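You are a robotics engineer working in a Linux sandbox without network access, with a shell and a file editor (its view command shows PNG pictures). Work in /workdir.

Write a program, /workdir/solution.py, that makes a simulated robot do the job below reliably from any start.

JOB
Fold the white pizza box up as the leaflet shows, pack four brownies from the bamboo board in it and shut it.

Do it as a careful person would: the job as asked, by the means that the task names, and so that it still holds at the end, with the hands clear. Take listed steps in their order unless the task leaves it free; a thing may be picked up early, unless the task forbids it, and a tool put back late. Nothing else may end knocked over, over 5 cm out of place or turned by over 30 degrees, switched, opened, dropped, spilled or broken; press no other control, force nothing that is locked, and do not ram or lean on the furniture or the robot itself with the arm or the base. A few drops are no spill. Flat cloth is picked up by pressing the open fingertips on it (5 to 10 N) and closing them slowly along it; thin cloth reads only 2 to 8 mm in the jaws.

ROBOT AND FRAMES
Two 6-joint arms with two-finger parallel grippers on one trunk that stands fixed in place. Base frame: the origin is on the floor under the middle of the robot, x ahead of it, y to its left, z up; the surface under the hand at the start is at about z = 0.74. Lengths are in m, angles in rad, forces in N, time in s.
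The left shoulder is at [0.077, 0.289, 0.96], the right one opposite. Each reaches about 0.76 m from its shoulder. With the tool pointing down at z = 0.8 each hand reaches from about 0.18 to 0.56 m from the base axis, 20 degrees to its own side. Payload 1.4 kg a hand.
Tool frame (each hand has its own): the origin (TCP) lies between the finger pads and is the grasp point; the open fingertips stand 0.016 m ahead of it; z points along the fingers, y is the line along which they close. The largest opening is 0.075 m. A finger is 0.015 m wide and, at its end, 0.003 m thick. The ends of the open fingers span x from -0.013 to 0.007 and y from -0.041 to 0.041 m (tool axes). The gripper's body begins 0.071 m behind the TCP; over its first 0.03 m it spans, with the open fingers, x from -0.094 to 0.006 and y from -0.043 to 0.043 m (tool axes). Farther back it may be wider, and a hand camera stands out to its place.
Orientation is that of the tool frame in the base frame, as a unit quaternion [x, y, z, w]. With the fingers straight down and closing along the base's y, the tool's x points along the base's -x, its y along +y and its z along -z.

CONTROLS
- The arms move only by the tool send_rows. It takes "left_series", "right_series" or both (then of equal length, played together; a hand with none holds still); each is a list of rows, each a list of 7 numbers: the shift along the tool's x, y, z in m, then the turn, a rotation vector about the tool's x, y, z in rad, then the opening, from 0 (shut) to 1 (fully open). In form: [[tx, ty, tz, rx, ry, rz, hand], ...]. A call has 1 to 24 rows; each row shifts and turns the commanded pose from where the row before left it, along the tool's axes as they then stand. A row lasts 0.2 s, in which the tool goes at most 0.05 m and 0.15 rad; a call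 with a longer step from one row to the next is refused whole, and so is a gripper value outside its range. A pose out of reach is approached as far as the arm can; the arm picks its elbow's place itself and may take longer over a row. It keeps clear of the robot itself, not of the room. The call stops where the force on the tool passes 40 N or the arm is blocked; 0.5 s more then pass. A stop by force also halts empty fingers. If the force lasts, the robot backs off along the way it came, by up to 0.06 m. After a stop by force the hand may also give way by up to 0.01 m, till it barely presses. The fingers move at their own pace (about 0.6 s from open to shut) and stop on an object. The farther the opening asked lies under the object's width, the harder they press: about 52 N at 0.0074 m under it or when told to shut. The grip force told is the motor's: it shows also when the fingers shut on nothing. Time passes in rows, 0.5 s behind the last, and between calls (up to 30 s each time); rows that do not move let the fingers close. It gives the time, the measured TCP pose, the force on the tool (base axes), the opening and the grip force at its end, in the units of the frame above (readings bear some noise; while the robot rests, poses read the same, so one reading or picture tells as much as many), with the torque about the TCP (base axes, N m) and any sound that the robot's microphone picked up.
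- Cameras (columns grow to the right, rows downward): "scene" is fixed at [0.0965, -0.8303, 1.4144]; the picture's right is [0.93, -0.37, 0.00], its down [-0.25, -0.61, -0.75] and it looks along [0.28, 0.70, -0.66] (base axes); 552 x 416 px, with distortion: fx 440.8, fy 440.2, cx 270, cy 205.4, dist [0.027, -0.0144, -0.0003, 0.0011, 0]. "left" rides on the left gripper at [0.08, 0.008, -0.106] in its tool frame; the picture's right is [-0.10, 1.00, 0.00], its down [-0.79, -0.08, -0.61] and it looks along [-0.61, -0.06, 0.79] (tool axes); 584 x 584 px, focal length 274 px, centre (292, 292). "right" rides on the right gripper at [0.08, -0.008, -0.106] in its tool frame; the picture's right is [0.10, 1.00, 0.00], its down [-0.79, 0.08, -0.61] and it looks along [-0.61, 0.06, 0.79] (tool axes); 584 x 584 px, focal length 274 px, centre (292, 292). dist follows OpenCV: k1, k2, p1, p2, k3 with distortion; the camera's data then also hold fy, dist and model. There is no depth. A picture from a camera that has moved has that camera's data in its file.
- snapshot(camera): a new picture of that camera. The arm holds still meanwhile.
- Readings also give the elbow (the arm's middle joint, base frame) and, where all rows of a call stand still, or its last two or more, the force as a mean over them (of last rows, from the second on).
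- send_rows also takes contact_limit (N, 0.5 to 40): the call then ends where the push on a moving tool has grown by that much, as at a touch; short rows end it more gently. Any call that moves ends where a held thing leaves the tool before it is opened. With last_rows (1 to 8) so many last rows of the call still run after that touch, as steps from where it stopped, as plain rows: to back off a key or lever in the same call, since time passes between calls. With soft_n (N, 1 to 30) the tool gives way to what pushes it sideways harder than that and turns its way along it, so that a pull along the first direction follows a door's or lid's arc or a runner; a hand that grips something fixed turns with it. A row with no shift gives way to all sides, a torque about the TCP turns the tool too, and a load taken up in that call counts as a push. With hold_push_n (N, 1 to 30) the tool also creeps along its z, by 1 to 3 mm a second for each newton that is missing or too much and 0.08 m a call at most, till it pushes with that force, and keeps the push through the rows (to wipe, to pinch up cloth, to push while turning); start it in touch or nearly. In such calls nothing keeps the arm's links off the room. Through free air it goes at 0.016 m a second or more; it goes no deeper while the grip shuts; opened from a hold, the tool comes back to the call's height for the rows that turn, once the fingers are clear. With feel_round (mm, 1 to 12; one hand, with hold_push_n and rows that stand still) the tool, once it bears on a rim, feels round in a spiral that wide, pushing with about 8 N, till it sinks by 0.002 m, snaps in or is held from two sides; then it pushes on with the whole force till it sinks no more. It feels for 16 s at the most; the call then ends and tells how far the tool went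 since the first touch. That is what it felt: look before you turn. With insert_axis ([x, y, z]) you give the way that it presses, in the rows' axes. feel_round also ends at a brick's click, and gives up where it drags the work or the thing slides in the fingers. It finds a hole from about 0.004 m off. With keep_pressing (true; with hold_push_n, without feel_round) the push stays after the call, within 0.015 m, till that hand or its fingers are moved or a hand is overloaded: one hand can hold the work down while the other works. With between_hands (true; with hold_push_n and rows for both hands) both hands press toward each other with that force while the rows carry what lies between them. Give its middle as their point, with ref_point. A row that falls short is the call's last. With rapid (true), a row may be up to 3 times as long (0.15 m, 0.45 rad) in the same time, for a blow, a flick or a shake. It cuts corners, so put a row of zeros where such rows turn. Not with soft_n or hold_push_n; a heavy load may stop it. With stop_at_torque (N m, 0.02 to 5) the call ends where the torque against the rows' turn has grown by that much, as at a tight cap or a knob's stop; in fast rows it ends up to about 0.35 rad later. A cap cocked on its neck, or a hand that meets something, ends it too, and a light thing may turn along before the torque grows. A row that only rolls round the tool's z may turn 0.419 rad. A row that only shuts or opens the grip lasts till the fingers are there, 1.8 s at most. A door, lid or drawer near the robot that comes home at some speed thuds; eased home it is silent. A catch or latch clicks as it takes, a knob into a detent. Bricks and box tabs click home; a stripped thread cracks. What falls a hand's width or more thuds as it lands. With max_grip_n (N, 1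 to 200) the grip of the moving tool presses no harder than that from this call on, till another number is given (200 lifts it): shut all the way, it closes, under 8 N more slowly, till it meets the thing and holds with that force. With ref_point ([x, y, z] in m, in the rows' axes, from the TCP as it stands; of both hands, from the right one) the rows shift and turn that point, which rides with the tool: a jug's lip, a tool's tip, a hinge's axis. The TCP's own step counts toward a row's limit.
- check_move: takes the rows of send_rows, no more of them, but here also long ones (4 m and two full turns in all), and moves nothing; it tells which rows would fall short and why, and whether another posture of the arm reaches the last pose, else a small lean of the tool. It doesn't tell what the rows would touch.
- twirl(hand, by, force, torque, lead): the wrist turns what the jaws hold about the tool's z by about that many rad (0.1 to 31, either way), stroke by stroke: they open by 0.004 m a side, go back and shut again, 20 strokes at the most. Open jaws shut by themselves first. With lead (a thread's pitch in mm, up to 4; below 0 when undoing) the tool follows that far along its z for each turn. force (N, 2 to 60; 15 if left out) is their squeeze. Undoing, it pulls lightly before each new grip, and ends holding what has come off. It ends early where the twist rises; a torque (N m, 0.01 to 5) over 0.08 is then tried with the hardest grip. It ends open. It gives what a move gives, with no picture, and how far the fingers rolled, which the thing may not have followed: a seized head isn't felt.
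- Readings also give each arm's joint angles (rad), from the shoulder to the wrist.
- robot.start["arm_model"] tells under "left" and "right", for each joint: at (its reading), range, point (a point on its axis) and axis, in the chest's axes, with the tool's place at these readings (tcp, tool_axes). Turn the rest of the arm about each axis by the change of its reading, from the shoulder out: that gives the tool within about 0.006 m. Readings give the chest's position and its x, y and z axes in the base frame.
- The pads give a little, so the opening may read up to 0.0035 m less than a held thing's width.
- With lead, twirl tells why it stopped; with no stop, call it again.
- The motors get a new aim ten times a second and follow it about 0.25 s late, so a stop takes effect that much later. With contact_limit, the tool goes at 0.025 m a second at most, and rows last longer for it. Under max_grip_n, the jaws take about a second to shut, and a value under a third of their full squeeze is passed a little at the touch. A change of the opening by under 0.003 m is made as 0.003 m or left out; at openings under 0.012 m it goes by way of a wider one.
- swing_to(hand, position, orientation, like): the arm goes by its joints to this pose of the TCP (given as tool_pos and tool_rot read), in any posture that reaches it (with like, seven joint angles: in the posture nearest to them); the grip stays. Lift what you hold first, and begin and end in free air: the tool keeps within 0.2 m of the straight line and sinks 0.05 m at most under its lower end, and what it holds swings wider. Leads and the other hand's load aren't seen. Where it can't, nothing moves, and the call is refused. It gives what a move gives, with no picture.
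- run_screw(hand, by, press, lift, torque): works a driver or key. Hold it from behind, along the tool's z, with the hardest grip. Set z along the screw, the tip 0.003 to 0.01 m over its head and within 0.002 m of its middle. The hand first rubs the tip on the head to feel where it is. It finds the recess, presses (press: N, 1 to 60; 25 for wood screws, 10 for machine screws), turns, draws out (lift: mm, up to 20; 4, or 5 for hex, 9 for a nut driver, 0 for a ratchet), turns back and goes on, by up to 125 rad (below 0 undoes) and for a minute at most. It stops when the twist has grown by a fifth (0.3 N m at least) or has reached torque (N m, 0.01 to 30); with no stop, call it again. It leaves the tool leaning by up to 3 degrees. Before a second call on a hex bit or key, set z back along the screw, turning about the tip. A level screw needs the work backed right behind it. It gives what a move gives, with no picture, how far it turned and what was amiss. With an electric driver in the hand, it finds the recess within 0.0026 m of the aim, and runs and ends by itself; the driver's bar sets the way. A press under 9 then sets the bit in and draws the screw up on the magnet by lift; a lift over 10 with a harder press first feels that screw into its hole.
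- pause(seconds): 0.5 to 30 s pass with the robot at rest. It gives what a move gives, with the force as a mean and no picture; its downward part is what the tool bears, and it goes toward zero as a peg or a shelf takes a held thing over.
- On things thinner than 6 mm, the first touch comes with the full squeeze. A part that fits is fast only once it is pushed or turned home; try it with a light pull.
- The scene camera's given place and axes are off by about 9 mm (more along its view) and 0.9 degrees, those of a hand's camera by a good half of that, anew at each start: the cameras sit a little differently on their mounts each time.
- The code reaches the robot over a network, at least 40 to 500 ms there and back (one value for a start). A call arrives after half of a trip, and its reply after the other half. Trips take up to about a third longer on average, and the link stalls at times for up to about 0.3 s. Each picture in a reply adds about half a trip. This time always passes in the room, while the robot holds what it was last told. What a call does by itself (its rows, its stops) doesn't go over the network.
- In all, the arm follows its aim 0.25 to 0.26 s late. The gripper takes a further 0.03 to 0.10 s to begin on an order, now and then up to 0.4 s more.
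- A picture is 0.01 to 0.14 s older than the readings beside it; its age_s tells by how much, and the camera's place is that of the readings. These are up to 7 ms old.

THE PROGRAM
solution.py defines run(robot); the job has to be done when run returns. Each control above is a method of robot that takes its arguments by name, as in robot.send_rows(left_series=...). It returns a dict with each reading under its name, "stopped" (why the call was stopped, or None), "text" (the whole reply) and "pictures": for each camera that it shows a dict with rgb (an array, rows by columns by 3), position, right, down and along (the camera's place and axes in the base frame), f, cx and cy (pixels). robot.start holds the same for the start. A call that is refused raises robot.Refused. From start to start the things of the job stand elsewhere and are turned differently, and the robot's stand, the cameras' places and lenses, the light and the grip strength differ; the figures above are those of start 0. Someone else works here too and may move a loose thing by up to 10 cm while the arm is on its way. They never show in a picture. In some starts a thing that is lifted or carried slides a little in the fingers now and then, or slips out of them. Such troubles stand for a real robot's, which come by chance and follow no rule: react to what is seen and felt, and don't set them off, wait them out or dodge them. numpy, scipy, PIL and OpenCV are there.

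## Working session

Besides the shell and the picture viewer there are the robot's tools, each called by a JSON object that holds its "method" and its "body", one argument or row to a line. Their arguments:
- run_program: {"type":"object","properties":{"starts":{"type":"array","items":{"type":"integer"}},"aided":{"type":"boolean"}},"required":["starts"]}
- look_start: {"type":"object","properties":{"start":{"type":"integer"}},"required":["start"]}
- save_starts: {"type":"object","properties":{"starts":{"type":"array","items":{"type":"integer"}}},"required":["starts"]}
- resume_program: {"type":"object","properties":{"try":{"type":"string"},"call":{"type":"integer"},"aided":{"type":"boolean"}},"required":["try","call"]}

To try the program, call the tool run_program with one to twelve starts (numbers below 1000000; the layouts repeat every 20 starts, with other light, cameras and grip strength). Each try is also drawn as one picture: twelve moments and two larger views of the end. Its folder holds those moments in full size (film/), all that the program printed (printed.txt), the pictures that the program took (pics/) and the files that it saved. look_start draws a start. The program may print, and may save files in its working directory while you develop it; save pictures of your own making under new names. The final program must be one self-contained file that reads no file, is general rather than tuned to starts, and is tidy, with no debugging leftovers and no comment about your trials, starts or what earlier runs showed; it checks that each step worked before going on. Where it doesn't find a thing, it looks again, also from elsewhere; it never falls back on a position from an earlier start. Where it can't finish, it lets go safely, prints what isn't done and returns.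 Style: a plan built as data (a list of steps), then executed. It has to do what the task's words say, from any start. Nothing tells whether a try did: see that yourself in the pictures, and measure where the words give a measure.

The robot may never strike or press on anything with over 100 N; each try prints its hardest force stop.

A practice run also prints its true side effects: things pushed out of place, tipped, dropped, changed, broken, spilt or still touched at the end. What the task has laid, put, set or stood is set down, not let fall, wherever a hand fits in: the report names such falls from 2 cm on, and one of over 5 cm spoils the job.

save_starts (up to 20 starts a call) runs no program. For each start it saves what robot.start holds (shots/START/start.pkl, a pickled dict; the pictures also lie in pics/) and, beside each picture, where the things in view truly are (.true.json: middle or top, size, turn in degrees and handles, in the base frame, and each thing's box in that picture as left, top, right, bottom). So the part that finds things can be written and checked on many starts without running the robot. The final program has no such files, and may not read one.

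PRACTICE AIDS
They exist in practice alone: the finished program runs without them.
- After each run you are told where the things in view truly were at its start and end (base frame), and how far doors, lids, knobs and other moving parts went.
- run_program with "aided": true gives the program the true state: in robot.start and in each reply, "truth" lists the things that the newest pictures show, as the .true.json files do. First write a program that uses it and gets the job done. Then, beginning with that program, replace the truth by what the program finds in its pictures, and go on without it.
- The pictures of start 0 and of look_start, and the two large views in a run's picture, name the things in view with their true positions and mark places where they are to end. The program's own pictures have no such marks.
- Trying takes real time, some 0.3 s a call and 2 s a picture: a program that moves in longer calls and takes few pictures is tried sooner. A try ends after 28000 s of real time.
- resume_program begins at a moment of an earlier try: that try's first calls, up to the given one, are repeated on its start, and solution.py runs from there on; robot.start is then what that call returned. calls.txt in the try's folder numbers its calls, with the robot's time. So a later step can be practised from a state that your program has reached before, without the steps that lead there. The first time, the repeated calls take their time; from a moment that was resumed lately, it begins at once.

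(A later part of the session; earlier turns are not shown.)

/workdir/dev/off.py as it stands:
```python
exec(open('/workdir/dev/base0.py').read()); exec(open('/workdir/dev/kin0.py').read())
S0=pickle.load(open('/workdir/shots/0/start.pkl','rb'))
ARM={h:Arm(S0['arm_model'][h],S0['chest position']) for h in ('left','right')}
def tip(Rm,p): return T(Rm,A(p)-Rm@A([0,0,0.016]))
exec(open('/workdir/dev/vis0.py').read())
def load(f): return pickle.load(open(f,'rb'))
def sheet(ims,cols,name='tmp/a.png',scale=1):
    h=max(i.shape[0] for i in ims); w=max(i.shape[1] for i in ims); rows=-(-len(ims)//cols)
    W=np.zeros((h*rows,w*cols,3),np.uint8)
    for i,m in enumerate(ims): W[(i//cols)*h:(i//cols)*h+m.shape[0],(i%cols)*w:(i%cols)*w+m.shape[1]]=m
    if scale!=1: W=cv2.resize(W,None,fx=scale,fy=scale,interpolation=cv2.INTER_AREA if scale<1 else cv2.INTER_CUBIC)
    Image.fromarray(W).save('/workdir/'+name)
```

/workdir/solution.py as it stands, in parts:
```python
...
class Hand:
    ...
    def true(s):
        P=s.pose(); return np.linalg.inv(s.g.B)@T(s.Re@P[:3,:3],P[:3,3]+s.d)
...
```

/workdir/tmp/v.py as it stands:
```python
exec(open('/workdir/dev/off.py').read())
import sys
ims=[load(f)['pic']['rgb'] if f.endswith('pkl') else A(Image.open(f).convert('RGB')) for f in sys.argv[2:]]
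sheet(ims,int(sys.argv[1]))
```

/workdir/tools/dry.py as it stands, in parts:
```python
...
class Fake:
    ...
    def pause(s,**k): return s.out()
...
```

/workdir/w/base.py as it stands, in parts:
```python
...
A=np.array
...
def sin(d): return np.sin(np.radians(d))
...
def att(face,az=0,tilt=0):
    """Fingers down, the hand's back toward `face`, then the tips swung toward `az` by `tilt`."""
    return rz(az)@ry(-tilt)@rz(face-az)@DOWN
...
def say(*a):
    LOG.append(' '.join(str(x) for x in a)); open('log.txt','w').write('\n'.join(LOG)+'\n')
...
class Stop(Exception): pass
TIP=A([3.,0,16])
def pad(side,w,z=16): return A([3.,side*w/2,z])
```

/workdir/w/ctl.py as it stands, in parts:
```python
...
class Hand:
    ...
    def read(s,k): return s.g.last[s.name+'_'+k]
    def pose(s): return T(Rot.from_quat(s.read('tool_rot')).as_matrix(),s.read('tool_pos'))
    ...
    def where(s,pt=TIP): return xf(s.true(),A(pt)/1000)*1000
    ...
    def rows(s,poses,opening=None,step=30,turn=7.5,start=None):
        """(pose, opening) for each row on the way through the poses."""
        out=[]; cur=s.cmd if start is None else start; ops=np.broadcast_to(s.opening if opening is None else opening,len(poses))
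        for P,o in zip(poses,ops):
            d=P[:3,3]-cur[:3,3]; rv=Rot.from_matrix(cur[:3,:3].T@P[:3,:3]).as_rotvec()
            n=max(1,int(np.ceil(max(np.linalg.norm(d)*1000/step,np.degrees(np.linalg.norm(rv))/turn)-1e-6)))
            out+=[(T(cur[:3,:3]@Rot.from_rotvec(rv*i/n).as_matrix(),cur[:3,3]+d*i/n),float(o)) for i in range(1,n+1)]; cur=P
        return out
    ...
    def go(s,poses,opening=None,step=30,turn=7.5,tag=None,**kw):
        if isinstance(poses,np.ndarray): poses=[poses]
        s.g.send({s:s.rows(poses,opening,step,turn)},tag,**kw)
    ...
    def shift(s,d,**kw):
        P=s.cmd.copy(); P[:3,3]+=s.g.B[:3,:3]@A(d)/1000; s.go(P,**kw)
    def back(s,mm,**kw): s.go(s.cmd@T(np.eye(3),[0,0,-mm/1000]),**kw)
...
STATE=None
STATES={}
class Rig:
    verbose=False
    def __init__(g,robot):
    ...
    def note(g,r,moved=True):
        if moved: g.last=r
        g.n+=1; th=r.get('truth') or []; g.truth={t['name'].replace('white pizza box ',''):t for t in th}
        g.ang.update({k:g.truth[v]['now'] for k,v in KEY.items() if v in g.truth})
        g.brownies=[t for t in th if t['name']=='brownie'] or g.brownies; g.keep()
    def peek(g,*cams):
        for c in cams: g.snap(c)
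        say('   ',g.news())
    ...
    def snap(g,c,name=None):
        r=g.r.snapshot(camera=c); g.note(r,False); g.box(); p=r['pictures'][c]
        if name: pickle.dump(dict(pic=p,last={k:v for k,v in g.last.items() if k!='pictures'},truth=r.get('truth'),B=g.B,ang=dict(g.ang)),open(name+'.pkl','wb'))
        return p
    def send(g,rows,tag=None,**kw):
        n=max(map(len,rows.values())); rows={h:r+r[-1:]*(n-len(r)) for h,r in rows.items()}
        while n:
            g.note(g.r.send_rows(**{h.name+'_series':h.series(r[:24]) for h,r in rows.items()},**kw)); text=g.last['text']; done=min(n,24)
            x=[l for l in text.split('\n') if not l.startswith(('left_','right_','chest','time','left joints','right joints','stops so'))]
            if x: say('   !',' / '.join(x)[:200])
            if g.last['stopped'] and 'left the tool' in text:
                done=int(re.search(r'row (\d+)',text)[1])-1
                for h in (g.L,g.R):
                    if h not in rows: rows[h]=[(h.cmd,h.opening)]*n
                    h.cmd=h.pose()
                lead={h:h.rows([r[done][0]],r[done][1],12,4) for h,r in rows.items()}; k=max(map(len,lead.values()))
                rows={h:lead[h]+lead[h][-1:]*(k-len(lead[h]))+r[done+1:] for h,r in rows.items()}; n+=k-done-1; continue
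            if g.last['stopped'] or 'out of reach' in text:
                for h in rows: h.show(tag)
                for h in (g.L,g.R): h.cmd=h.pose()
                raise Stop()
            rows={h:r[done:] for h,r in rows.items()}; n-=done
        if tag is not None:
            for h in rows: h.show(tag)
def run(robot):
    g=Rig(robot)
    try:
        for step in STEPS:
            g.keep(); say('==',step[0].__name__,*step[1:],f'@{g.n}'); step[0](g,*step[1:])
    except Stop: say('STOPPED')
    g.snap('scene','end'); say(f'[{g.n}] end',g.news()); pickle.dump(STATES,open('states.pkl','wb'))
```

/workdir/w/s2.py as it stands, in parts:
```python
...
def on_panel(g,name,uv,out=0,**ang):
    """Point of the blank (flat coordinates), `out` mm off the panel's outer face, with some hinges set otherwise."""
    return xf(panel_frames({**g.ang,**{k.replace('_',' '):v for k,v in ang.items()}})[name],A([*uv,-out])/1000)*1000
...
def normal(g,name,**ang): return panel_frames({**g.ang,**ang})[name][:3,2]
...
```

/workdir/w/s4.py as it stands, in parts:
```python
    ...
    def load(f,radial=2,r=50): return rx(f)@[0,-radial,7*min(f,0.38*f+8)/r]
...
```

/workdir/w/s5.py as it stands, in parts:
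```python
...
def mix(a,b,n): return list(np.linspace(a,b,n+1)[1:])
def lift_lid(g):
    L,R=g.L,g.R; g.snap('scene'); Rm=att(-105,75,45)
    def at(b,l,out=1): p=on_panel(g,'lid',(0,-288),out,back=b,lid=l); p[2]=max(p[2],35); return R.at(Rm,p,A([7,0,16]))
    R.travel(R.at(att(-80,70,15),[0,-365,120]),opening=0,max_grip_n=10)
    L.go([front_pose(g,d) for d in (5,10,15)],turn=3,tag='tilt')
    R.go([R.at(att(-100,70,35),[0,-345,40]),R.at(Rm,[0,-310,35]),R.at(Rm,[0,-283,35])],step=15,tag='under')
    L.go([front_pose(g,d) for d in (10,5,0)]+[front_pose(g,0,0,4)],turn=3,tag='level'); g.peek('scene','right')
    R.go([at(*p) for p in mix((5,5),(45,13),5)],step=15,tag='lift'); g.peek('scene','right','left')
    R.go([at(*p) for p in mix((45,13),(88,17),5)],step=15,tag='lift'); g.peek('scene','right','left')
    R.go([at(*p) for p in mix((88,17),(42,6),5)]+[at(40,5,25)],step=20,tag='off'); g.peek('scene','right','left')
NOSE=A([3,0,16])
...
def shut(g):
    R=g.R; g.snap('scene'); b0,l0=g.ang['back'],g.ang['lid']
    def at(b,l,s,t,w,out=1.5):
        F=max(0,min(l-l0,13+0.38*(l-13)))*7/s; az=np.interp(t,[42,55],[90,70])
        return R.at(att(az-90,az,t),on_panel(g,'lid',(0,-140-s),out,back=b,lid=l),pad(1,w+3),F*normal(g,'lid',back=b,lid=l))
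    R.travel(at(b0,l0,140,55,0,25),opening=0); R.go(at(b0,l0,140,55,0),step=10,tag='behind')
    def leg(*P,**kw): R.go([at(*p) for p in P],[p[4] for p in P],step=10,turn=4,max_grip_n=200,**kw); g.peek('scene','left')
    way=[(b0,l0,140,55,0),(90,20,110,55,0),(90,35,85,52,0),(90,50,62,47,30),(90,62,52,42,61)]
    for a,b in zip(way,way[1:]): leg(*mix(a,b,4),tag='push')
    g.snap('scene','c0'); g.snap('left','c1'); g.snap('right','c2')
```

```bash
cd /workdir; ./lg
```

```text
== hold_front @2
[7] pinch L(-31,86,15) e(-1,-2,0) F(0,-0,-0) w9 g24 | N=89 Nf=90 Fb=89 Nb=90 Fw=90 Nw=87 flap=55 F=88 Ff=90 fr=90 rim=80 in=101 box=(379,-125,2)4t0
== drag (0.38, -0.155, 0) @7
[8] drag L(-31,87,16) e(-0,-1,1) F(-2,3,0) w9 g24 | box=(384,-154,2)1t0
[9]  L(-32,87,16) e(-0,-1,1) F(-2,3,0) w9 g24 | box=(384,-155,2)1t0
== lift_lid @9
[12] tilt L(-30,92,16) e(-0,-0,0) F(-0,-0,7) w9 g24 | lid=-1 F=89 box=(385,-151,24)2t14
[13] under R(-2,-283,35) e(-2,-0,-0) F(1,-2,-1) w0 g40 | 
[14] level L(-30,85,15) e(4,-7,5) F(-2,3,6) w9 g23 | lid=10 box=(387,-157,4)2t1
    
[17] lift R(-1,-210,156) e(-1,-4,-4) F(2,-2,-1) w0 g40 | lid=13 box=(387,-157,5)2t2
    
[21] lift R(1,-61,192) e(1,-3,-2) F(1,-3,1) w0 g40 | lid=22 flap=22 rim=79 box=(388,-156,2)2t0
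    box=(388,-156,1)2t0
[25] off R(-0,-252,119) e(-0,-0,0) F(-1,2,0) w0 g40 | lid=6 flap=42 box=(388,-156,2)2t0
    bk=38
== drop_front @28
[30] up L(-36,95,83) e(0,1,-2) F(0,-1,-1) w30 g0 | rim=78 box=(388,-156,1)2t0
== hold_rim @30
  look left 103 249 (0.3,-0.3,-0.8) (0.2,0.2,1.4) sd (1.3,2.7,1.8)
[34] at L(-0,86,57) e(-0,-1,3) F(0,-0,1) w0 g0 | box=(388,-157,1)2t0
[35] press L(-3,85,47) e(3,-29,46) F(-1,11,27) w0 g0 | fr=91 rim=81 in=98 box=(389,-159,1)2t0
    Fb=90
== shut @36
[39] behind R(-2,-232,126) e(-2,-1,-1) F(2,-3,-1) w0 g40 | bk=44 rim=85 in=94
[40] push R(-1,-60,152) e(-1,-4,-3) F(1,-4,-0) w0 g40 | bk=90 lid=32 rim=87 in=92
    
[43] push R(-3,-44,124) e(-2,1,3) F(-1,1,1) w0 g40 | lid=48
    
[46] push R(-2,-41,98) e(-1,5,8) F(-1,1,5) w29 g0 | lid=71 rim=88 in=91
    
[49] push R(-1,-28,117) e(-4,23,39) F(1,-4,27) w59 g0 | Fb=89 Nb=89 bk=86 lid=78 Fw=89 flap=30 fr=90 rim=89
    
[55] end rim=90
```

```bash
cd /workdir; python3 - <<'E'
import pickle,numpy as np,cv2
np.set_printoptions(precision=1,suppress=True)
S=pickle.load(open('runs/046_start0/states.pkl','rb')); last=None
for n in sorted(S):
    d=np.array(S[n]['right']['d'])*1000; r=np.degrees(cv2.Rodrigues(np.array(S[n]['right']['Re']))[0].ravel())
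    if last is None or abs(d-last).max()>0: print(n,d,r)
    last=d
E
python3 tmp/v.py 3 $(ls runs/050_start0/pics/*.png | tail -4 | head -3)
```

```text
2 [-2.5 -0.7  0.7] [-0.4 -1.9  2.5]
7 [-3.9 -0.2  0.8] [-0.4 -2.2  2.5]
23 [-3.1 -1.4 -0.4] [-0.4 -1.6  2. ]
36 [-2.  -2.9 -0.3] [-0.6 -1.7  2.4]
48 [-3.6 -1.9 -0.3] [-0.2 -1.6  2.1]
60 [-3.6 -2.7  0.1] [-0.3 -1.5  1.8]
72 [-1.9 -3.   0.3] [-0.5 -1.5  2.1]
88 [-1.4 -1.5 -0.8] [-0.8 -1.7  2.4]
104 [-1.1 -2.5 -0.4] [-0.9 -0.8  2.2]
116 [ -0.8 -11.    0.5] [-1.  -0.5  1.9]
128 [ -0.6 -18.4   0.7] [-1.  -0.4  2. ]
140 [ -1.  -23.3   1. ] [-1.1 -0.6  1.8]
152 [ -0.8 -28.4   0.9] [-1.2 -0.7  1.8]
```

View /workdir/tmp/a.png

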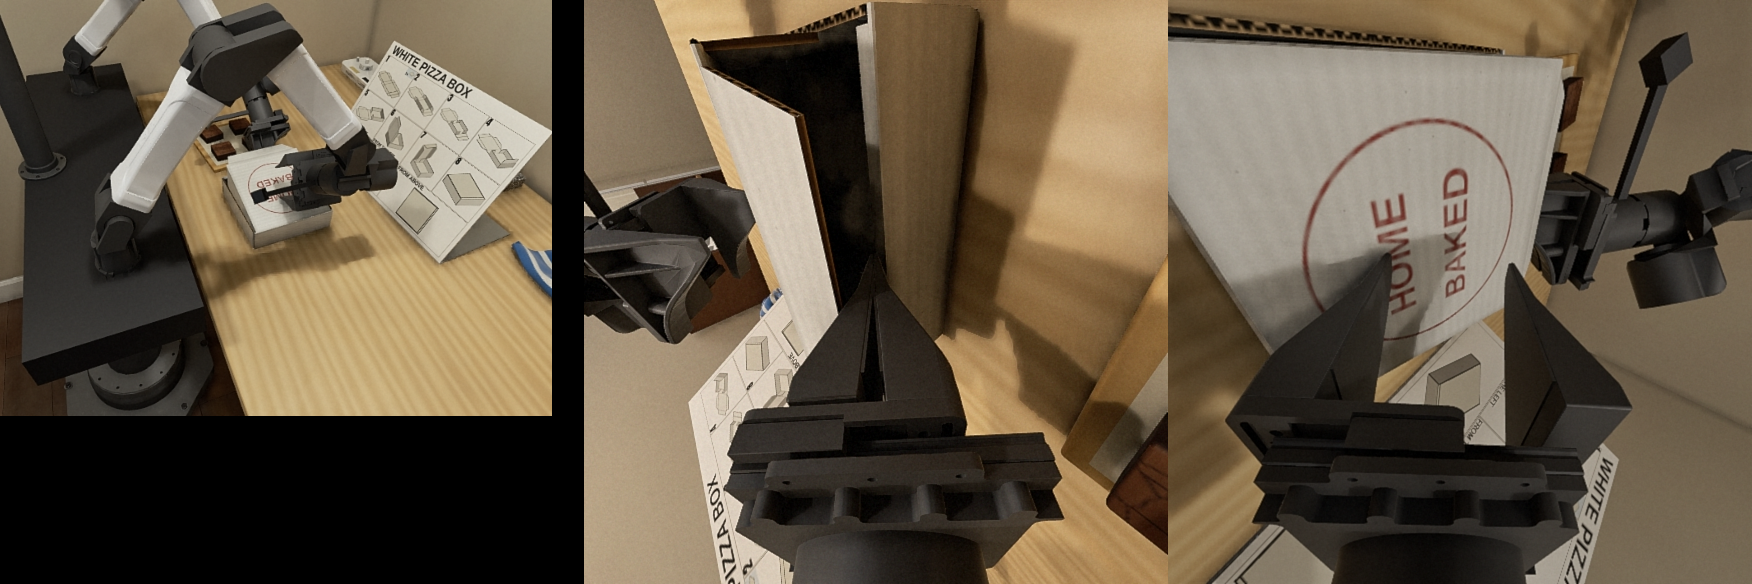

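```bash
cd /workdir; cat >> w/s5.py <<'E'
def fixd(g): g.R.d=A([-1.5,-2,-0.4])/1000
def tuck(g,r=20):
    L,R=g.L,g.R; Lm=att(0,-90,50); l0,f0=g.ang['lid'],g.ang['flap']; Rm=att(0,90,42)
    def at(l,f,out=2,F=0): return L.at(Lm,on_panel(g,'flap',(0,-313.4-r),out,lid=l,flap=f),TIP,F*normal(g,'flap',lid=l,flap=f))
    def stop(F): return R.at(Rm,[0,-93.5,32],pad(-1,61),[0,F,-3])
    L.go([L.at(Lm,[0,87,53]),L.at(Lm,[0,92,60])],step=5); L.go([L.at(Lm,[0,135,80]),L.at(Lm,[0,125,135])],step=15,tag='round'); g.peek('scene','left')
    l0=g.ang['lid']; L.go([at(l0,f0,15),at(l0,f0)],step=8,tag='on')
    def leg(*P):
        F=[max(0,f-f0)*5.5/r for l,f in P]
        g.send({L:[(at(l,f,2,k),0) for (l,f),k in zip(P,F)],R:[(stop(k*sin(l+f-90)),61) for (l,f),k in zip(P,F)]},'tuck'); g.peek('scene','left')
    R.go(stop(0),step=4,tag='stop')
    leg(*mix((l0,f0),(68,80),8)); leg(*mix((68,80),(72,102),8)); leg(*mix((72,102),(81,100),8)); g.snap('left','t0')
    leg(*mix((81,100),(81,f0),1)*0+[(81,100)])
E
python3 - <<'E'
s=open('/workdir/w/s5.py').read()
s=s.replace("    leg(*mix((81,100),(81,f0),1)*0+[(81,100)])\n","""    g.send({L:L.rows([at(81,90),at(81,90,20)],0,4),R:R.rows([stop(0)],61,4)},'off'); g.peek('scene','left')
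def press_lid(g):
    L,R=g.L,g.R; Lm=att(0,-90,30)
    L.go([L.at(Lm,[0,105,105]),L.at(Lm,[0,65,100])],step=15); L.go([L.at(Lm,[0,68,75]),L.at(Lm,[0,70,62],push=[0,0,-3]),L.at(Lm,[0,70,52],push=[0,0,-6])],step=4,tag='down'); g.peek('scene')
    L.go(L.at(Lm,[0,70,51],push=[0,0,-15]),step=4,tag='press'); g.peek('scene')
    L.go([L.at(Lm,[0,70,52]),L.at(Lm,[0,80,120])],step=10,tag='off'); R.shift([0,-15,15]); R.back(60); g.peek('scene'); g.note(g.r.pause(seconds=20)); g.peek('scene','left','right')
""")
s=s.replace("mix((45,13),(88,17),5)","mix((45,13),(82,16),5)").replace("mix((88,17),(42,6),5)]+[at(40,5,25)]","mix((82,16),(40,6),5)]+[at(36,4,25)]")
open('/workdir/w/s5.py','w').write(s)
E
S="(fixd,),(hold_front,),(drag,(0.38,-0.155,0)),(lift_lid,),(drop_front,),(hold_rim,),(shut,),(tuck,),(press_lid,)"; ./b "$S"; tools/d "{'far':89,'near':89,'front':90,'rim':80,'inner':99,'back':90,'lid':62,'flap':55}" "(0.38,-0.155,0)" | tail -2;  ./b "$S" 046 163
```

```text
tuck {'lq': (45, (66, 'j', 4)), 'lplat': (64, 54), 'gap': (84, (63, 4, 13)), 'rq': (39, (63, 'j', 4)), 'rplat': (71, 70)}
press_lid {'lq': (47, (78, 'j', 3)), 'lplat': (61, 76), 'gap': (111, (74, 4, 13)), 'rq': (26, (80, 'j', 3)), 'rplat': (72, 79)}
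resume 046_start0 760
```

{"method": "resume_program", "body": {
  "try": "046_start0",
  "call": 760,
  "aided": true
}}

```text
start 0: the program ran to its end; ended at 1222 s after 87 calls; force stops 0; side effects: bake box lid is still touched; picture: runs/051_start0/film.png
truly, at the start (base frame, m): white pizza box middle [0.397, -0.187, 0.741], turned 178.0 degrees; brownie middle [0.341, 0.063, 0.762], turned -86.0 degrees; white pizza box inside top [0.397, -0.188, 0.743], turned 178.0 degrees; brownie middle [0.426, 0.071, 0.762], turned -81.0 degrees; brownie middle [0.417, 0.157, 0.762], turned -88.0 degrees; brownie middle [0.333, 0.148, 0.762], turned -79.0 degrees; bamboo board middle [0.38, 0.11, 0.746], turned -83.0 degrees; white pizza box right side middle [0.286, -0.182, 0.741], turned to 0.0 degrees (shut 90.0, open 0.0); white pizza box front wall middle [0.402, -0.071, 0.741], turned to -0.0 degrees (shut 90.0, open 0.0); white pizza box right front ear middle [0.291, -0.065, 0.741], turned to -0.0 degrees (shut 90.0, open 0.0); white pizza box back wall middle [0.392, -0.302, 0.741], turned to -0.0 degrees (shut 90.0, open 0.0); white pizza box wall top middle [0.403, -0.044, 0.741], turned to -0.0 degrees (shut 90.0, open 0.0); white pizza box right back ear middle [0.282, -0.297, 0.741], turned to 0.0 degrees (shut 90.0, open 0.0); white pizza box left side middle [0.507, -0.191, 0.741], turned to 0.0 degrees (shut 90.0, open 0.0); white pizza box inner wall middle [0.404, -0.017, 0.741], turned to 0.0 degrees (shut 90.0, open 0.0); white pizza box left front ear middle [0.512, -0.074, 0.741], turned to -0.0 degrees (shut 90.0, open 0.0)
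truly, at the end (base frame, m): white pizza box middle [0.385, -0.201, 0.742], turned -175.0 degrees; brownie middle [0.341, 0.063, 0.762], turned -86.0 degrees; white pizza box inside top [0.385, -0.203, 0.743], turned -175.0 degrees; brownie middle [0.426, 0.071, 0.762], turned -81.0 degrees; brownie middle [0.417, 0.157, 0.762], turned -88.0 degrees; brownie middle [0.333, 0.148, 0.762], turned -79.0 degrees; white pizza box lid middle [0.39, -0.259, 0.856], turned to 58.2 degrees (shut 90.0, open 0.0); white pizza box back wall middle [0.394, -0.301, 0.764], turned to 68.3 degrees (shut 90.0, open 0.0); white pizza box wall top middle [0.377, -0.113, 0.79], turned to 84.8 degrees (shut 90.0, open 0.0); white pizza box right lid wing middle [0.306, -0.25, 0.847], turned to 86.2 degrees (shut 90.0, open 0.0); white pizza box left lid wing middle [0.471, -0.234, 0.847], turned to 88.7 degrees (shut 90.0, open 0.0); white pizza box right back ear middle [0.333, -0.295, 0.766], turned to 88.3 degrees (shut 90.0, open 0.0); white pizza box left back ear middle [0.453, -0.284, 0.766], turned to 88.5 degrees (shut 90.0, open 0.0); white pizza box front wall middle [0.376, -0.11, 0.766], turned to 89.4 degrees (shut 90.0, open 0.0); white pizza box inner wall middle [0.377, -0.117, 0.766], turned to 94.4 degrees (shut 90.0, open 0.0); white pizza box lid flap middle [0.385, -0.198, 0.942], turned to -7.1 degrees (shut 90.0, open 0.0)
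truly, parts that move: white pizza box right side turns from 90 (shut) to 0 (open) degrees: 0 at the start, 0 to 89.4 on the way, 88.9 at the end; white pizza box front wall turns from 90 (shut) to 0 (open) degrees: -0 at the start, -0 to 90.7 on the way, 89.4 at the end; white pizza box right front ear turns from 90 (shut) to 0 (open) degrees: -0 at the start, -0 to 90 on the way, 89.6 at the end; white pizza box back wall turns from 90 (shut) to 0 (open) degrees: -0 at the start, -0 to 90.6 on the way, 68.3 at the end; white pizza box wall top turns from 90 (shut) to 0 (open) degrees: -0 at the start, -0 to 84.8 on the way, 84.8 at the end; white pizza box right back ear turns from 90 (shut) to 0 (open) degrees: 0 at the start, 0 to 92.3 on the way, 88.3 at the end; white pizza box left side turns from 90 (shut) to 0 (open) degrees: 0 at the start, 0 to 88.9 on the way, 88.9 at the end; white pizza box inner wall turns from 90 (shut) to 0 (open) degrees: 0 at the start, 0 to 101.4 on the way, 94.4 at the end
```

```bash
cd /workdir; ./lg | tail -n +9 | grep -v '^ *$'
```

```text
[13] under R(-2,-283,35) e(-2,0,-0) F(1,-2,-1) w0 g40 | F=89
[14] level L(-30,87,15) e(3,-5,5) F(-0,-0,8) w9 g22 | lid=8 box=(386,-155,2)2t0
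[17] lift R(-2,-210,156) e(-2,-3,-4) F(0,-3,0) w0 g40 | lid=14 box=(386,-155,3)2t1
[21] lift R(-2,-81,194) e(-2,-1,-3) F(2,-1,0) w0 g40 | lid=11
[25] off R(-1,-262,105) e(-1,-1,0) F(-1,3,1) w0 g40 | lid=0 box=(386,-155,2)2t0
== drop_front @28
[30] up L(-35,95,83) e(0,1,-2) F(-1,1,-2) w30 g0 | rim=78
== hold_rim @30
  look left 119 259 (-0.9,-1.2,-1.3) (0.1,-0.4,1.7) sd (1.2,2.1,1.6)
[34] at L(-1,87,56) e(-1,-0,2) F(-1,1,3) w0 g0 | bk=33 box=(386,-155,1)2t0
[35] press L(-4,87,45) e(1,-27,44) F(-1,12,28) w0 g0 | fr=91 rim=80 in=99 box=(386,-156,1)2t0
== shut @36
[39] behind R(-2,-252,99) e(-2,-1,-3) F(2,-2,-0) w0 g40 | bk=34 rim=82 in=97
[40] push R(-2,-56,153) e(-1,-1,-2) F(1,-3,-0) w0 g40 | Fb=90 bk=90 lid=20 rim=83 in=96
[43] push R(-2,-43,123) e(-1,1,2) F(-0,-1,2) w0 g40 | lid=36
[46] push R(-2,-41,97) e(-1,5,7) F(1,0,4) w30 g0 | lid=59
[49] push R(-1,-30,108) e(-3,21,31) F(1,-2,22) w59 g0 | Fb=89 Nb=89 bk=86 lid=78 flap=49 rim=84 in=95 box=(386,-157,1)2t0
== tuck @54
[56] round L(-1,124,133) e(-1,-1,-2) F(1,-0,-1) w0 g0 | Nb=90 bk=87 lid=90 Fw=89 Nw=88 flap=17 fr=89 box=(385,-160,1)3t0
[59] on L(-3,98,48) e(-2,3,4) F(-1,11,8) w0 g0 | Nb=92 bk=91 lid=85 flap=47 fr=91 box=(385,-162,1)3t0
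[60] stop R(-7,-69,55) e(-4,22,28) F(0,3,17) w59 g0 | lid=86 flap=46 box=(385,-163,1)3t0
[61] tuck L(-1,80,93) e(-1,0,-2) F(-1,1,0) w0 g0 | lid=87 flap=31 fr=89 box=(385,-164,1)3t0
[61] tuck R(-8,-66,55) e(-4,10,20) F(0,-5,16) w60 g0 | 
[64] tuck L(1,61,98) e(-1,-1,-1) F(1,-1,-2) w0 g0 | flap=30 box=(384,-158,1)3t0
[64] tuck R(-8,-56,56) e(-2,4,12) F(1,-4,11) w60 g0 | 
[67] tuck L(2,62,78) e(-1,-2,1) F(-1,1,1) w0 g0 | box=(382,-151,1)3t0
[67] tuck R(-8,-56,57) e(-3,6,12) F(0,-1,9) w60 g0 | 
[71] off L(-2,103,58) e(-2,-2,-1) F(0,-1,-2) w0 g0 | Nb=90 bk=89 lid=89 flap=21
[71] off R(-7,-68,55) e(-4,23,28) F(1,2,14) w59 g0 | 
== press_lid @73
[75] down L(-4,71,52) e(-2,-9,13) F(0,3,10) w0 g0 | Nb=89 bk=88 lid=91 flap=-30
    lid=92 flap=-31
[77] press L(-5,71,45) e(-0,-24,27) F(1,6,23) w0 g0 | bk=87 lid=94 flap=-51 rim=85
    flap=-52
[79] off L(-2,78,120) e(-2,-2,-0) F(1,-0,-1) w0 g0 | lid=92 flap=-17
    Nb=88 bk=69 lid=58 Nw=87 flap=-7 in=94 box=(385,-201,2)5t0
    Fb=88 bk=68 Nw=86
[87] end 
```

```bash
cd /workdir; python3 - <<'E'
s=open('/workdir/w/s5.py').read()
s=s.replace("(90,20,110,55,0),(90,35,85,52,0),(90,50,62,47,30),(90,62,52,42,61)]","(90,15,110,55,0),(90,22,75,55,30),(90,32,55,52,64),(90,48,52,46,64),(90,62,50,41,64)]")
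s=s.replace("pad(-1,61)","pad(-1,64)").replace("),61) for","),64) for").replace("[stop(0)],61,4","[stop(0)],64,4").replace("Rm=att(0,90,42)","Rm=att(0,90,41)")
s=s.replace("    l0=g.ang['lid']; L.go([at(l0,f0,15)","    l0=g.ang['lid']\n    if l0>72: raise Stop()\n    L.go([at(l0,f0,15)")
open('/workdir/w/s5.py','w').write(s)
E
S="(shut,),(tuck,),(press_lid,)"; ./b "$S" 051 36
```

```text
resume 051_start0 796
```

{"method": "resume_program", "body": {
  "try": "051_start0",
  "call": 796,
  "aided": true
}}

```text
start 0: the program ran to its end; ended at 1223 s after 56 calls; force stops 0; side effects: bake box flap is still touched; picture: runs/052_start0/film.png
truly, at the start (base frame, m): white pizza box middle [0.397, -0.187, 0.741], turned 178.0 degrees; brownie middle [0.341, 0.063, 0.762], turned -86.0 degrees; white pizza box inside top [0.397, -0.188, 0.743], turned 178.0 degrees; brownie middle [0.426, 0.071, 0.762], turned -81.0 degrees; brownie middle [0.417, 0.157, 0.762], turned -88.0 degrees; brownie middle [0.333, 0.148, 0.762], turned -79.0 degrees; bamboo board middle [0.38, 0.11, 0.746], turned -83.0 degrees; white pizza box right side middle [0.286, -0.182, 0.741], turned to 0.0 degrees (shut 90.0, open 0.0); white pizza box front wall middle [0.402, -0.071, 0.741], turned to -0.0 degrees (shut 90.0, open 0.0); white pizza box right front ear middle [0.291, -0.065, 0.741], turned to -0.0 degrees (shut 90.0, open 0.0); white pizza box back wall middle [0.392, -0.302, 0.741], turned to -0.0 degrees (shut 90.0, open 0.0); white pizza box wall top middle [0.403, -0.044, 0.741], turned to -0.0 degrees (shut 90.0, open 0.0); white pizza box right back ear middle [0.282, -0.297, 0.741], turned to 0.0 degrees (shut 90.0, open 0.0); white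 pizza box left side middle [0.507, -0.191, 0.741], turned to 0.0 degrees (shut 90.0, open 0.0); white pizza box inner wall middle [0.404, -0.017, 0.741], turned to 0.0 degrees (shut 90.0, open 0.0); white pizza box left front ear middle [0.512, -0.074, 0.741], turned to -0.0 degrees (shut 90.0, open 0.0)
truly, at the end (base frame, m): white pizza box middle [0.387, -0.127, 0.741], turned -176.0 degrees; brownie middle [0.341, 0.063, 0.762], turned -86.0 degrees; brownie middle [0.426, 0.071, 0.762], turned -81.0 degrees; brownie middle [0.417, 0.157, 0.762], turned -88.0 degrees; brownie middle [0.333, 0.148, 0.762], turned -79.0 degrees; white pizza box lid flap middle [0.382, -0.06, 0.862], turned to 72.2 degrees (shut 90.0, open 0.0); white pizza box wall top middle [0.381, -0.039, 0.79], turned to 83.7 degrees (shut 90.0, open 0.0); white pizza box back wall middle [0.392, -0.221, 0.766], turned to 83.5 degrees (shut 90.0, open 0.0); white pizza box inner wall middle [0.381, -0.043, 0.767], turned to 95.4 degrees (shut 90.0, open 0.0); white pizza box front wall middle [0.381, -0.036, 0.766], turned to 89.4 degrees (shut 90.0, open 0.0); white pizza box lid middle [0.388, -0.149, 0.832], turned to 66.7 degrees (shut 90.0, open 0.0); white pizza box right back ear middle [0.332, -0.219, 0.766], turned to 89.0 degrees (shut 90.0, open 0.0); white pizza box right front ear middle [0.323, -0.043, 0.766], turned to 89.7 degrees (shut 90.0, open 0.0); white pizza box left lid wing middle [0.469, -0.132, 0.818], turned to 89.5 degrees (shut 90.0, open 0.0); white pizza box right lid wing middle [0.304, -0.142, 0.818], turned to 86.8 degrees (shut 90.0, open 0.0); white pizza box left side middle [0.473, -0.122, 0.766], turned to 88.8 degrees (shut 90.0, open 0.0)
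truly, parts that move: white pizza box right side turns from 90 (shut) to 0 (open) degrees: 0 at the start, 0 to 88.9 on the way, 88.8 at the end; white pizza box front wall turns from 90 (shut) to 0 (open) degrees: -0 at the start, -0 to 90.7 on the way, 89.4 at the end; white pizza box right front ear turns from 90 (shut) to 0 (open) degrees: -0 at the start, -0 to 89.7 on the way, 89.7 at the end; white pizza box back wall turns from 90 (shut) to 0 (open) degrees: -0 at the start, -0 to 90.5 on the way, 83.5 at the end; white pizza box wall top turns from 90 (shut) to 0 (open) degrees: -0 at the start, -0 to 83.7 on the way, 83.7 at the end; white pizza box right back ear turns from 90 (shut) to 0 (open) degrees: 0 at the start, 0 to 90.1 on the way, 89 at the end; white pizza box left side turns from 90 (shut) to 0 (open) degrees: 0 at the start, 0 to 88.9 on the way, 88.8 at the end; white pizza box inner wall turns from 90 (shut) to 0 (open) degrees: 0 at the start, 0 to 101.4 on the way, 95.4 at the end
```

```bash
cd /workdir; ./lg | grep -v '^ *$'
```

```text
== shut @2
[5] behind R(-2,-252,100) e(-2,-2,-3) F(2,-4,-2) w0 g40 | N=89 Nf=90 Fb=89 Nb=90 bk=34 Fw=90 Nw=87 flap=55 F=89 Ff=90 fr=91 rim=82 in=97 box=(386,-156,1)2t0
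[6] push R(-2,-67,155) e(-2,-2,-2) F(1,-2,1) w0 g40 | Fb=90 bk=90 lid=15 rim=83 in=96
[9] push R(-1,-67,120) e(0,-2,0) F(-1,-1,2) w30 g0 | lid=22
[12] push R(-2,-63,102) e(-0,1,4) F(-1,-1,2) w64 g0 | lid=32
[15] push R(-2,-52,89) e(-1,4,4) F(-1,0,4) w64 g1 | lid=49 rim=84 box=(386,-157,1)2t0
[18] push R(-3,-46,76) e(-3,5,5) F(2,-0,2) w64 g1 | lid=64 in=95
== tuck @23
[25] round L(-0,124,133) e(-0,-1,-2) F(0,1,-1) w0 g0 | lid=65 fr=89
[28] on L(-1,86,115) e(-1,1,0) F(-2,2,0) w0 g0 | 
[29] stop R(-3,-94,30) e(-3,2,3) F(0,-0,2) w64 g0 | lid=67
[30] tuck L(-2,82,95) e(-2,2,-1) F(-1,4,2) w0 g0 | Nb=89 bk=86 lid=76 flap=71 box=(386,-155,1)3t0
[30] tuck R(-3,-92,29) e(-2,-8,-6) F(1,-3,-0) w64 g1 | 
[33] tuck L(-3,68,99) e(-4,10,-8) F(-2,10,3) w0 g0 | bk=85 lid=74 flap=134 box=(386,-151,2)3t0
[33] tuck R(-3,-89,30) e(-0,-19,-14) F(-0,-11,2) w65 g3 | 
[36] tuck L(1,62,86) e(-1,-0,-1) F(1,1,2) w0 g0 | bk=83 lid=60 flap=110 box=(385,-123,1)2t0
[36] tuck R(-6,-70,40) e(-2,-3,-3) F(-1,-2,0) w64 g0 | 
    Fb=89
[40] off L(-1,94,82) e(-1,-1,-2) F(2,-1,-1) w0 g0 | Fb=90 Nb=90 bk=87 lid=67 flap=66 box=(385,-120,1)3t0
[40] off R(-4,-93,33) e(-3,3,5) F(-1,-1,4) w64 g1 | 
== press_lid @42
[44] down L(-2,73,47) e(-1,-7,7) F(-1,1,8) w0 g0 | Nb=89 lid=86 flap=104 box=(385,-126,1)3t0
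[46] press L(-2,75,38) e(2,-19,19) F(2,2,16) w0 g0 | lid=88 Nw=88 flap=114 box=(386,-126,1)3t0
[48] off L(-1,79,116) e(-1,-1,-4) F(-0,0,-1) w0 g0 | bk=86 lid=76 Nw=87 flap=72 box=(387,-127,1)4t0
    bk=84 lid=67
[56] end 
```

```bash
cd /workdir; python3 - <<'E'
s=open('/workdir/w/ctl.py').read()
s=s.replace("            x=[l for l in text.split","            DATA.extend((h.name,h.cmd,h.pose(),h.q,A(h.read('ft_force')),A(h.read('torque'))) for h in rows)\n            x=[l for l in text.split")
s=s.replace("STATES={}\n","STATES={}\nDATA=[]\n").replace("pickle.dump(STATES,open('states.pkl','wb'))","pickle.dump(STATES,open('states.pkl','wb')); pickle.dump(DATA,open('data.pkl','wb'))")
s=s.replace("def run(robot):","""    def servo(g,legs,gain=0.8,tag=None,bias=None,**kw):
        \"\"\"Each leg gives some hands (attitude, place, tool point, push, opening); what a hand lags is added to its next aim.\"\"\"
        bias={} if bias is None else bias
        for leg in legs:
            g.send({h:h.rows([h.at(Rm,A(p)+bias.get(h,0),pt,push)],w,5,3) for h,(Rm,p,pt,push,w) in leg.items()},tag,**kw)
            for h,(Rm,p,pt,push,w) in leg.items(): bias[h]=np.clip(bias.get(h,0)+gain*(A(p)-h.where(pt)),-25,25)
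        return bias
def run(robot):""")
open('/workdir/w/ctl.py','w').write(s)
s=open('/workdir/w/s5.py').read()
a=s.index('def tuck'); b=s.index('def press_lid')
s=s[:a]+'''def tuck(g,r=22):
    L,R=g.L,g.R; Lm=att(0,-90,50); l0,f0=g.ang['lid'],g.ang['flap']; Rm=att(0,90,41)
    def spot(l,f,out=2): return on_panel(g,'flap',(0,-313.4-r),out,back=90,lid=l,flap=f)
    def leg(l,f):
        F=max(0,f-f0)*2.2/r*normal(g,'flap',back=90,lid=l,flap=f)
        return {L:(Lm,spot(l,f),TIP,F,0),R:(Rm,[0,-93.5,32],pad(-1,64),[0,-F[1],-2],64)}
    L.go([L.at(Lm,[0,87,53]),L.at(Lm,[0,92,60])],step=5); L.go([L.at(Lm,[0,135,80]),L.at(Lm,[0,125,135])],step=15,tag='round'); g.peek('scene','left')
    l0=g.ang['lid']
    if l0>72: raise Stop()
    L.go([L.at(Lm,spot(l0,f0,15)),L.at(Lm,spot(l0,f0))],step=8,tag='on')
    bias=g.servo([leg(*p) for p in mix((l0,f0),(68,80),3)],tag='tuck'); g.peek('scene','left')
    g.servo([leg(*p) for p in mix((68,80),(72,106),4)],tag='tuck',bias=bias); g.peek('scene','left')
    g.servo([leg(*p) for p in mix((72,106),(81,103),4)],tag='tuck',bias=bias); g.peek('scene','left'); g.snap('left','t0'); say(bias.values())
    g.send({L:L.rows([L.at(Lm,spot(81,90)+[0,0,2]),L.at(Lm,spot(81,90,20)+[0,0,10])],0,4),R:R.rows([R.at(Rm,[0,-93.5,32],pad(-1,64))],64,4)},'off'); g.peek('scene','left')
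'''+s[b:]
s=s.replace("R.shift([0,-15,15]); R.back(60);","R.shift([0,-10,5]); R.back(100);")
open('/workdir/w/s5.py','w').write(s)
E
S="(tuck,),(press_lid,)"; ./b "$S" 052 23
```

```text
resume 052_start0 819
```

{"method": "resume_program", "body": {
  "try": "052_start0",
  "call": 819,
  "aided": true
}}

```text
start 0: the program ran to its end; ended at 1226 s after 42 calls; force stops 0; side effects: none; picture: runs/053_start0/film.png
truly, at the start (base frame, m): white pizza box middle [0.397, -0.187, 0.741], turned 178.0 degrees; brownie middle [0.341, 0.063, 0.762], turned -86.0 degrees; white pizza box inside top [0.397, -0.188, 0.743], turned 178.0 degrees; brownie middle [0.426, 0.071, 0.762], turned -81.0 degrees; brownie middle [0.417, 0.157, 0.762], turned -88.0 degrees; brownie middle [0.333, 0.148, 0.762], turned -79.0 degrees; bamboo board middle [0.38, 0.11, 0.746], turned -83.0 degrees; white pizza box right side middle [0.286, -0.182, 0.741], turned to 0.0 degrees (shut 90.0, open 0.0); white pizza box front wall middle [0.402, -0.071, 0.741], turned to -0.0 degrees (shut 90.0, open 0.0); white pizza box right front ear middle [0.291, -0.065, 0.741], turned to -0.0 degrees (shut 90.0, open 0.0); white pizza box back wall middle [0.392, -0.302, 0.741], turned to -0.0 degrees (shut 90.0, open 0.0); white pizza box wall top middle [0.403, -0.044, 0.741], turned to -0.0 degrees (shut 90.0, open 0.0); white pizza box right back ear middle [0.282, -0.297, 0.741], turned to 0.0 degrees (shut 90.0, open 0.0); white pizza box left side middle [0.507, -0.191, 0.741], turned to 0.0 degrees (shut 90.0, open 0.0); white pizza box inner wall middle [0.404, -0.017, 0.741], turned to 0.0 degrees (shut 90.0, open 0.0); white pizza box left front ear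 middle [0.512, -0.074, 0.741], turned to -0.0 degrees (shut 90.0, open 0.0)
truly, at the end (base frame, m): white pizza box middle [0.395, -0.156, 0.742], turned -175.0 degrees; brownie middle [0.341, 0.063, 0.762], turned -86.0 degrees; white pizza box inside top [0.395, -0.157, 0.743], turned -175.0 degrees; brownie middle [0.426, 0.071, 0.762], turned -81.0 degrees; brownie middle [0.417, 0.157, 0.762], turned -88.0 degrees; brownie middle [0.333, 0.148, 0.762], turned -79.0 degrees; white pizza box wall top middle [0.387, -0.068, 0.79], turned to 83.7 degrees (shut 90.0, open 0.0); white pizza box inner wall middle [0.388, -0.071, 0.767], turned to 95.4 degrees (shut 90.0, open 0.0); white pizza box front wall middle [0.387, -0.064, 0.766], turned to 89.4 degrees (shut 90.0, open 0.0); white pizza box lid flap middle [0.388, -0.076, 0.763], turned to 85.1 degrees (shut 90.0, open 0.0); white pizza box right front ear middle [0.33, -0.073, 0.766], turned to 89.6 degrees (shut 90.0, open 0.0); white pizza box lid middle [0.396, -0.163, 0.786], turned to 94.7 degrees (shut 90.0, open 0.0); white pizza box back wall middle [0.403, -0.248, 0.766], turned to 87.5 degrees (shut 90.0, open 0.0); white pizza box right back ear middle [0.343, -0.249, 0.766], turned to 89.7 degrees (shut 90.0, open 0.0); white pizza box left side middle [0.481, -0.148, 0.766], turned to 89.6 degrees (shut 90.0, open 0.0); white pizza box right lid wing middle [0.313, -0.168, 0.767], turned to 87.8 degrees (shut 90.0, open 0.0)
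truly, parts that move: white pizza box right side turns from 90 (shut) to 0 (open) degrees: 0 at the start, 0 to 89.6 on the way, 89.6 at the end; white pizza box front wall turns from 90 (shut) to 0 (open) degrees: -0 at the start, -0 to 90.7 on the way, 89.4 at the end; white pizza box right front ear turns from 90 (shut) to 0 (open) degrees: -0 at the start, -0 to 89.7 on the way, 89.6 at the end; white pizza box back wall turns from 90 (shut) to 0 (open) degrees: -0 at the start, -0 to 90.5 on the way, 87.5 at the end; white pizza box wall top turns from 90 (shut) to 0 (open) degrees: -0 at the start, -0 to 83.7 on the way, 83.7 at the end; white pizza box right back ear turns from 90 (shut) to 0 (open) degrees: 0 at the start, 0 to 92 on the way, 89.7 at the end; white pizza box left side turns from 90 (shut) to 0 (open) degrees: 0 at the start, 0 to 89.6 on the way, 89.6 at the end; white pizza box inner wall turns from 90 (shut) to 0 (open) degrees: 0 at the start, 0 to 98.9 on the way, 95.4 at the end
```

```bash
cd /workdir; ./lg | grep -v '^ *$'
```

```text
== tuck @2
[4] round L(-0,124,133) e(0,-1,-2) F(1,0,-2) w0 g0 | N=89 Nf=90 Fb=90 Nb=90 bk=90 lid=65 Fw=90 Nw=87 flap=55 F=89 Ff=90 fr=89 rim=84 in=95 box=(386,-157,1)2t0
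[7] on L(-1,87,116) e(-1,0,0) F(-2,1,1) w0 g0 | 
[8] tuck L(-1,87,109) e(-1,1,0) F(-0,1,2) w0 g0 | lid=67 flap=59
[8] tuck R(-4,-94,31) e(-3,0,2) F(0,-1,2) w64 g0 | 
[9] tuck L(-0,85,103) e(-1,0,1) F(-2,2,2) w0 g0 | lid=68 flap=67 box=(388,-157,1)3t0
[9] tuck R(-1,-93,31) e(-3,-1,0) F(-0,-0,1) w64 g0 | 
[10] tuck L(0,84,99) e(-1,1,1) F(-1,3,2) w0 g0 | bk=89 lid=71 flap=72 box=(389,-157,1)3t0
[10] tuck R(0,-93,31) e(-2,-2,-2) F(1,-1,2) w64 g0 | 
[13] tuck L(-0,82,94) e(-1,2,-0) F(2,1,-0) w0 g0 | Nb=89 bk=85 lid=76 box=(391,-156,2)4t0
[13] tuck R(1,-94,31) e(-2,-4,-3) F(-1,-1,0) w64 g1 | 
[14] tuck L(-1,80,90) e(-2,2,-1) F(-1,4,2) w0 g0 | bk=86 flap=81 box=(391,-156,1)4t0
[14] tuck R(1,-94,31) e(-1,-6,-5) F(1,-3,1) w64 g1 | 
[15] tuck L(0,79,88) e(-1,3,-1) F(-1,4,2) w0 g0 | lid=78 flap=85 box=(391,-157,1)4t0
[15] tuck R(1,-94,31) e(-1,-8,-6) F(2,-4,0) w64 g1 | 
[16] tuck L(-1,78,83) e(-3,6,-2) F(-1,8,5) w0 g0 | lid=80 flap=84 box=(392,-158,1)4t0
[16] tuck R(1,-94,32) e(-0,-10,-8) F(1,-6,2) w64 g1 | 
[19] tuck L(-2,78,74) e(-4,5,-4) F(-3,7,2) w0 g0 | lid=82 flap=92 box=(392,-159,1)4t0
[19] tuck R(-3,-94,32) e(-3,-10,-8) F(2,-7,0) w64 g2 | 
[20] tuck L(-1,80,68) e(-5,5,-4) F(-1,6,3) w0 g0 | lid=83 flap=94 box=(394,-158,1)4t0
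[20] tuck R(-0,-94,31) e(-3,-11,-8) F(-2,-5,-1) w64 g2 | 
[21] tuck L(1,80,62) e(-4,4,-4) F(-1,6,2) w0 g0 | bk=87 lid=85 box=(395,-159,1)4t0
[21] tuck R(0,-94,32) e(-2,-11,-9) F(-1,-5,-1) w64 g2 | 
[22] tuck L(1,81,55) e(-3,4,-4) F(2,5,3) w0 g0 | lid=87 flap=93 box=(395,-158,1)4t0
[22] tuck R(0,-94,32) e(-2,-11,-9) F(0,-5,-0) w64 g2 | 
dict_values([array([ 2.711,  3.275, -3.871]), array([2.769, 3.542, 5.195])])
[26] off L(-1,102,67) e(-1,-3,-1) F(2,-1,-1) w0 g0 | flap=90 box=(395,-157,1)5t0
[26] off R(-2,-96,31) e(-2,-2,-1) F(-1,1,-0) w64 g0 | 
== press_lid @28
[30] down L(-2,72,47) e(-1,-8,8) F(-2,-0,5) w0 g0 | N=90 Nb=92 bk=89 lid=93 Nw=88 flap=87 box=(395,-156,1)5t0
    F=90
[32] press L(-4,70,43) e(0,-24,26) F(-1,2,21) w0 g0 | Nb=90 bk=88 lid=95 flap=85
[34] off L(-1,79,120) e(-0,-1,-0) F(3,-3,-1) w0 g0 | box=(395,-156,2)5t0
[42] end 
```

```bash
cd /workdir; for r in runs/0{1[4-9],2?,3?,4[0-4]}_*; do echo "$(basename $r | cut -c1-3) $(head -1 $r/calls.txt | cut -c1-20) $(tail -1 $r/calls.txt | cut -d' ' -f1) $(grep '^STEPS' $r/solution.py | tail -1 | cut -c7-330)"; done; python3 -c "
import json;d=json.load(open('shots/0/pics/000_left.true.json'));print([t for t in (d if isinstance(d,list) else d['things']) if 'pizza' not in t['name']][:2])"
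```

```text
014 1 3.6 s send_rows 38 
015 1 3.6 s send_rows 33 
016 1 3.6 s send_rows 36 
017 1 3.6 s send_rows 40 
018 1 3.6 s send_rows 97 
019 1 3.6 s send_rows 135 
020 1 3.6 s send_rows 213 
021 1 0.1 s snapshot 144 [(raise_side,'near'),(raise_side,'far'),(park,'R')]
022 1 0.1 s snapshot 183 [(slide,),(pin,'R'),(fold_ear,'near front ear'),(park,'L'),(unpin,'R')]
023 1 0.1 s snapshot 188 [(pin,'R'),(fold_ear,'near front ear',(22,16,12)),(park,'L'),(unpin,'R')]
024 1 0.1 s snapshot 189 [(pin,'R'),(fold_ear,'near front ear',(135,150,160,170)),(park,'L'),(unpin,'R')]
025 1 0.1 s snapshot 184 [(pin,'R'),(fold_ear,'near front ear',(135,150,160,170)),(park,'L'),(unpin,'R')]
026 1 0.1 s snapshot 194 [(pin,'R'),(fold_ear,'near front ear',(135,150,160,170)),(park,'L'),(unpin,'R')]
027 1 0.1 s snapshot 221 [(slide,),(pin,'R'),(fold_ear,'near front ear'),(park,'L'),(unpin,'R'),(pin,'L near'),(fold_ear,'far front ear'),(fold_ear,'far back ear'),(park,'R'),(unpin,'L'),(pin,'L far'),(fold_ear,'near back ear'),(park,'R'),(unpin,'L')]
028 1 0.1 s snapshot 265 [(pin,'L near'),(fold_ear,'far front ear'),(via,'R',90,(95,-125,100)),(fold_ear,'far back ear'),(via,'R',-90,(60,-150,110)),(unpin,'L'),(pin,'L far'),(fold_ear,'near back ear'),(park,'R'),(unpin,'L')]
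029 1 0.1 s snapshot 359 [(raise_side,'hook'),(park,'R')]
030 1 0.1 s snapshot 395 [(slide,),(curl,),(park,'R')]
031 1 0.1 s snapshot 432 [(pin,'R',25),(front_up,),(park,'L'),(unpin,'R')]
032 1 0.1 s snapshot 429 [(pin,'R',25),(front_up,),(park,'L'),(unpin,'R')]
033 1 0.1 s snapshot 430 [(pin,'R',25),(front_up,),(park,'L'),(unpin,'R')]
034 1 0.1 s snapshot 458 [(pin,'Rb',25),(test,)]
035 1 0.1 s snapshot 470 [(slide,(0.38,-0.155,0)),(pin,'Rb',25),(clamp_front,),(lift_r,),(pinch_wall,'far',-38,90,36),(pinch_wall,'near',-38,90,36)]
036 1 0.1 s snapshot 487 [(slide,(0.38,-0.155,0)),(pin,'Rb',25),(clamp_front,),(lift_r,),(close_wall,'far'),(close_wall,'near')]
037 1 0.1 s snapshot 493 [(close_wall,'far'),(close_wall,'near')]
038 1 0.1 s snapshot 518 [(pin,'Rb',25),(roll_over,)]
039 1 0.1 s snapshot 454 [(hold_near,),(press_ears,),(drop_near,),(roll_over,)]
040 1 0.1 s snapshot 492 [(park,'R'),(hold_near,),(press_ears,),(drop_near,),(roll_over,)]
041 1 0.1 s snapshot 501 [(seat,)]
042 1 0.1 s snapshot 516 [(seat,)]
043 1 0.1 s snapshot 498 [(roll_over,),(seat,)]
044 1 0.1 s snapshot 513 [(sync,'R'),(seat,)]
[{'name': 'brownie', 'centre': [0.341, 0.063, 0.762], 'size': [0.05, 0.05, 0.02], 'yaw': -86.0, 'tilt': 0, 'foot_top_z': [0.752, 0.772], 'box': [212, 172, 271, 230]}, {'name': 'brownie', 'centre': [0.426, 0.071, 0.762], 'size': [0.05, 0.05, 0.02], 'yaw': -81.0, 'tilt': 0, 'foot_top_z': [0.752, 0.772], 'box': [239, 242, 289, 290]}]
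```

```bash
cd /workdir; python3 tmp/v.py 3 shots/{0,8,11}/pics/000_left.png
```

```text
(no output)
```

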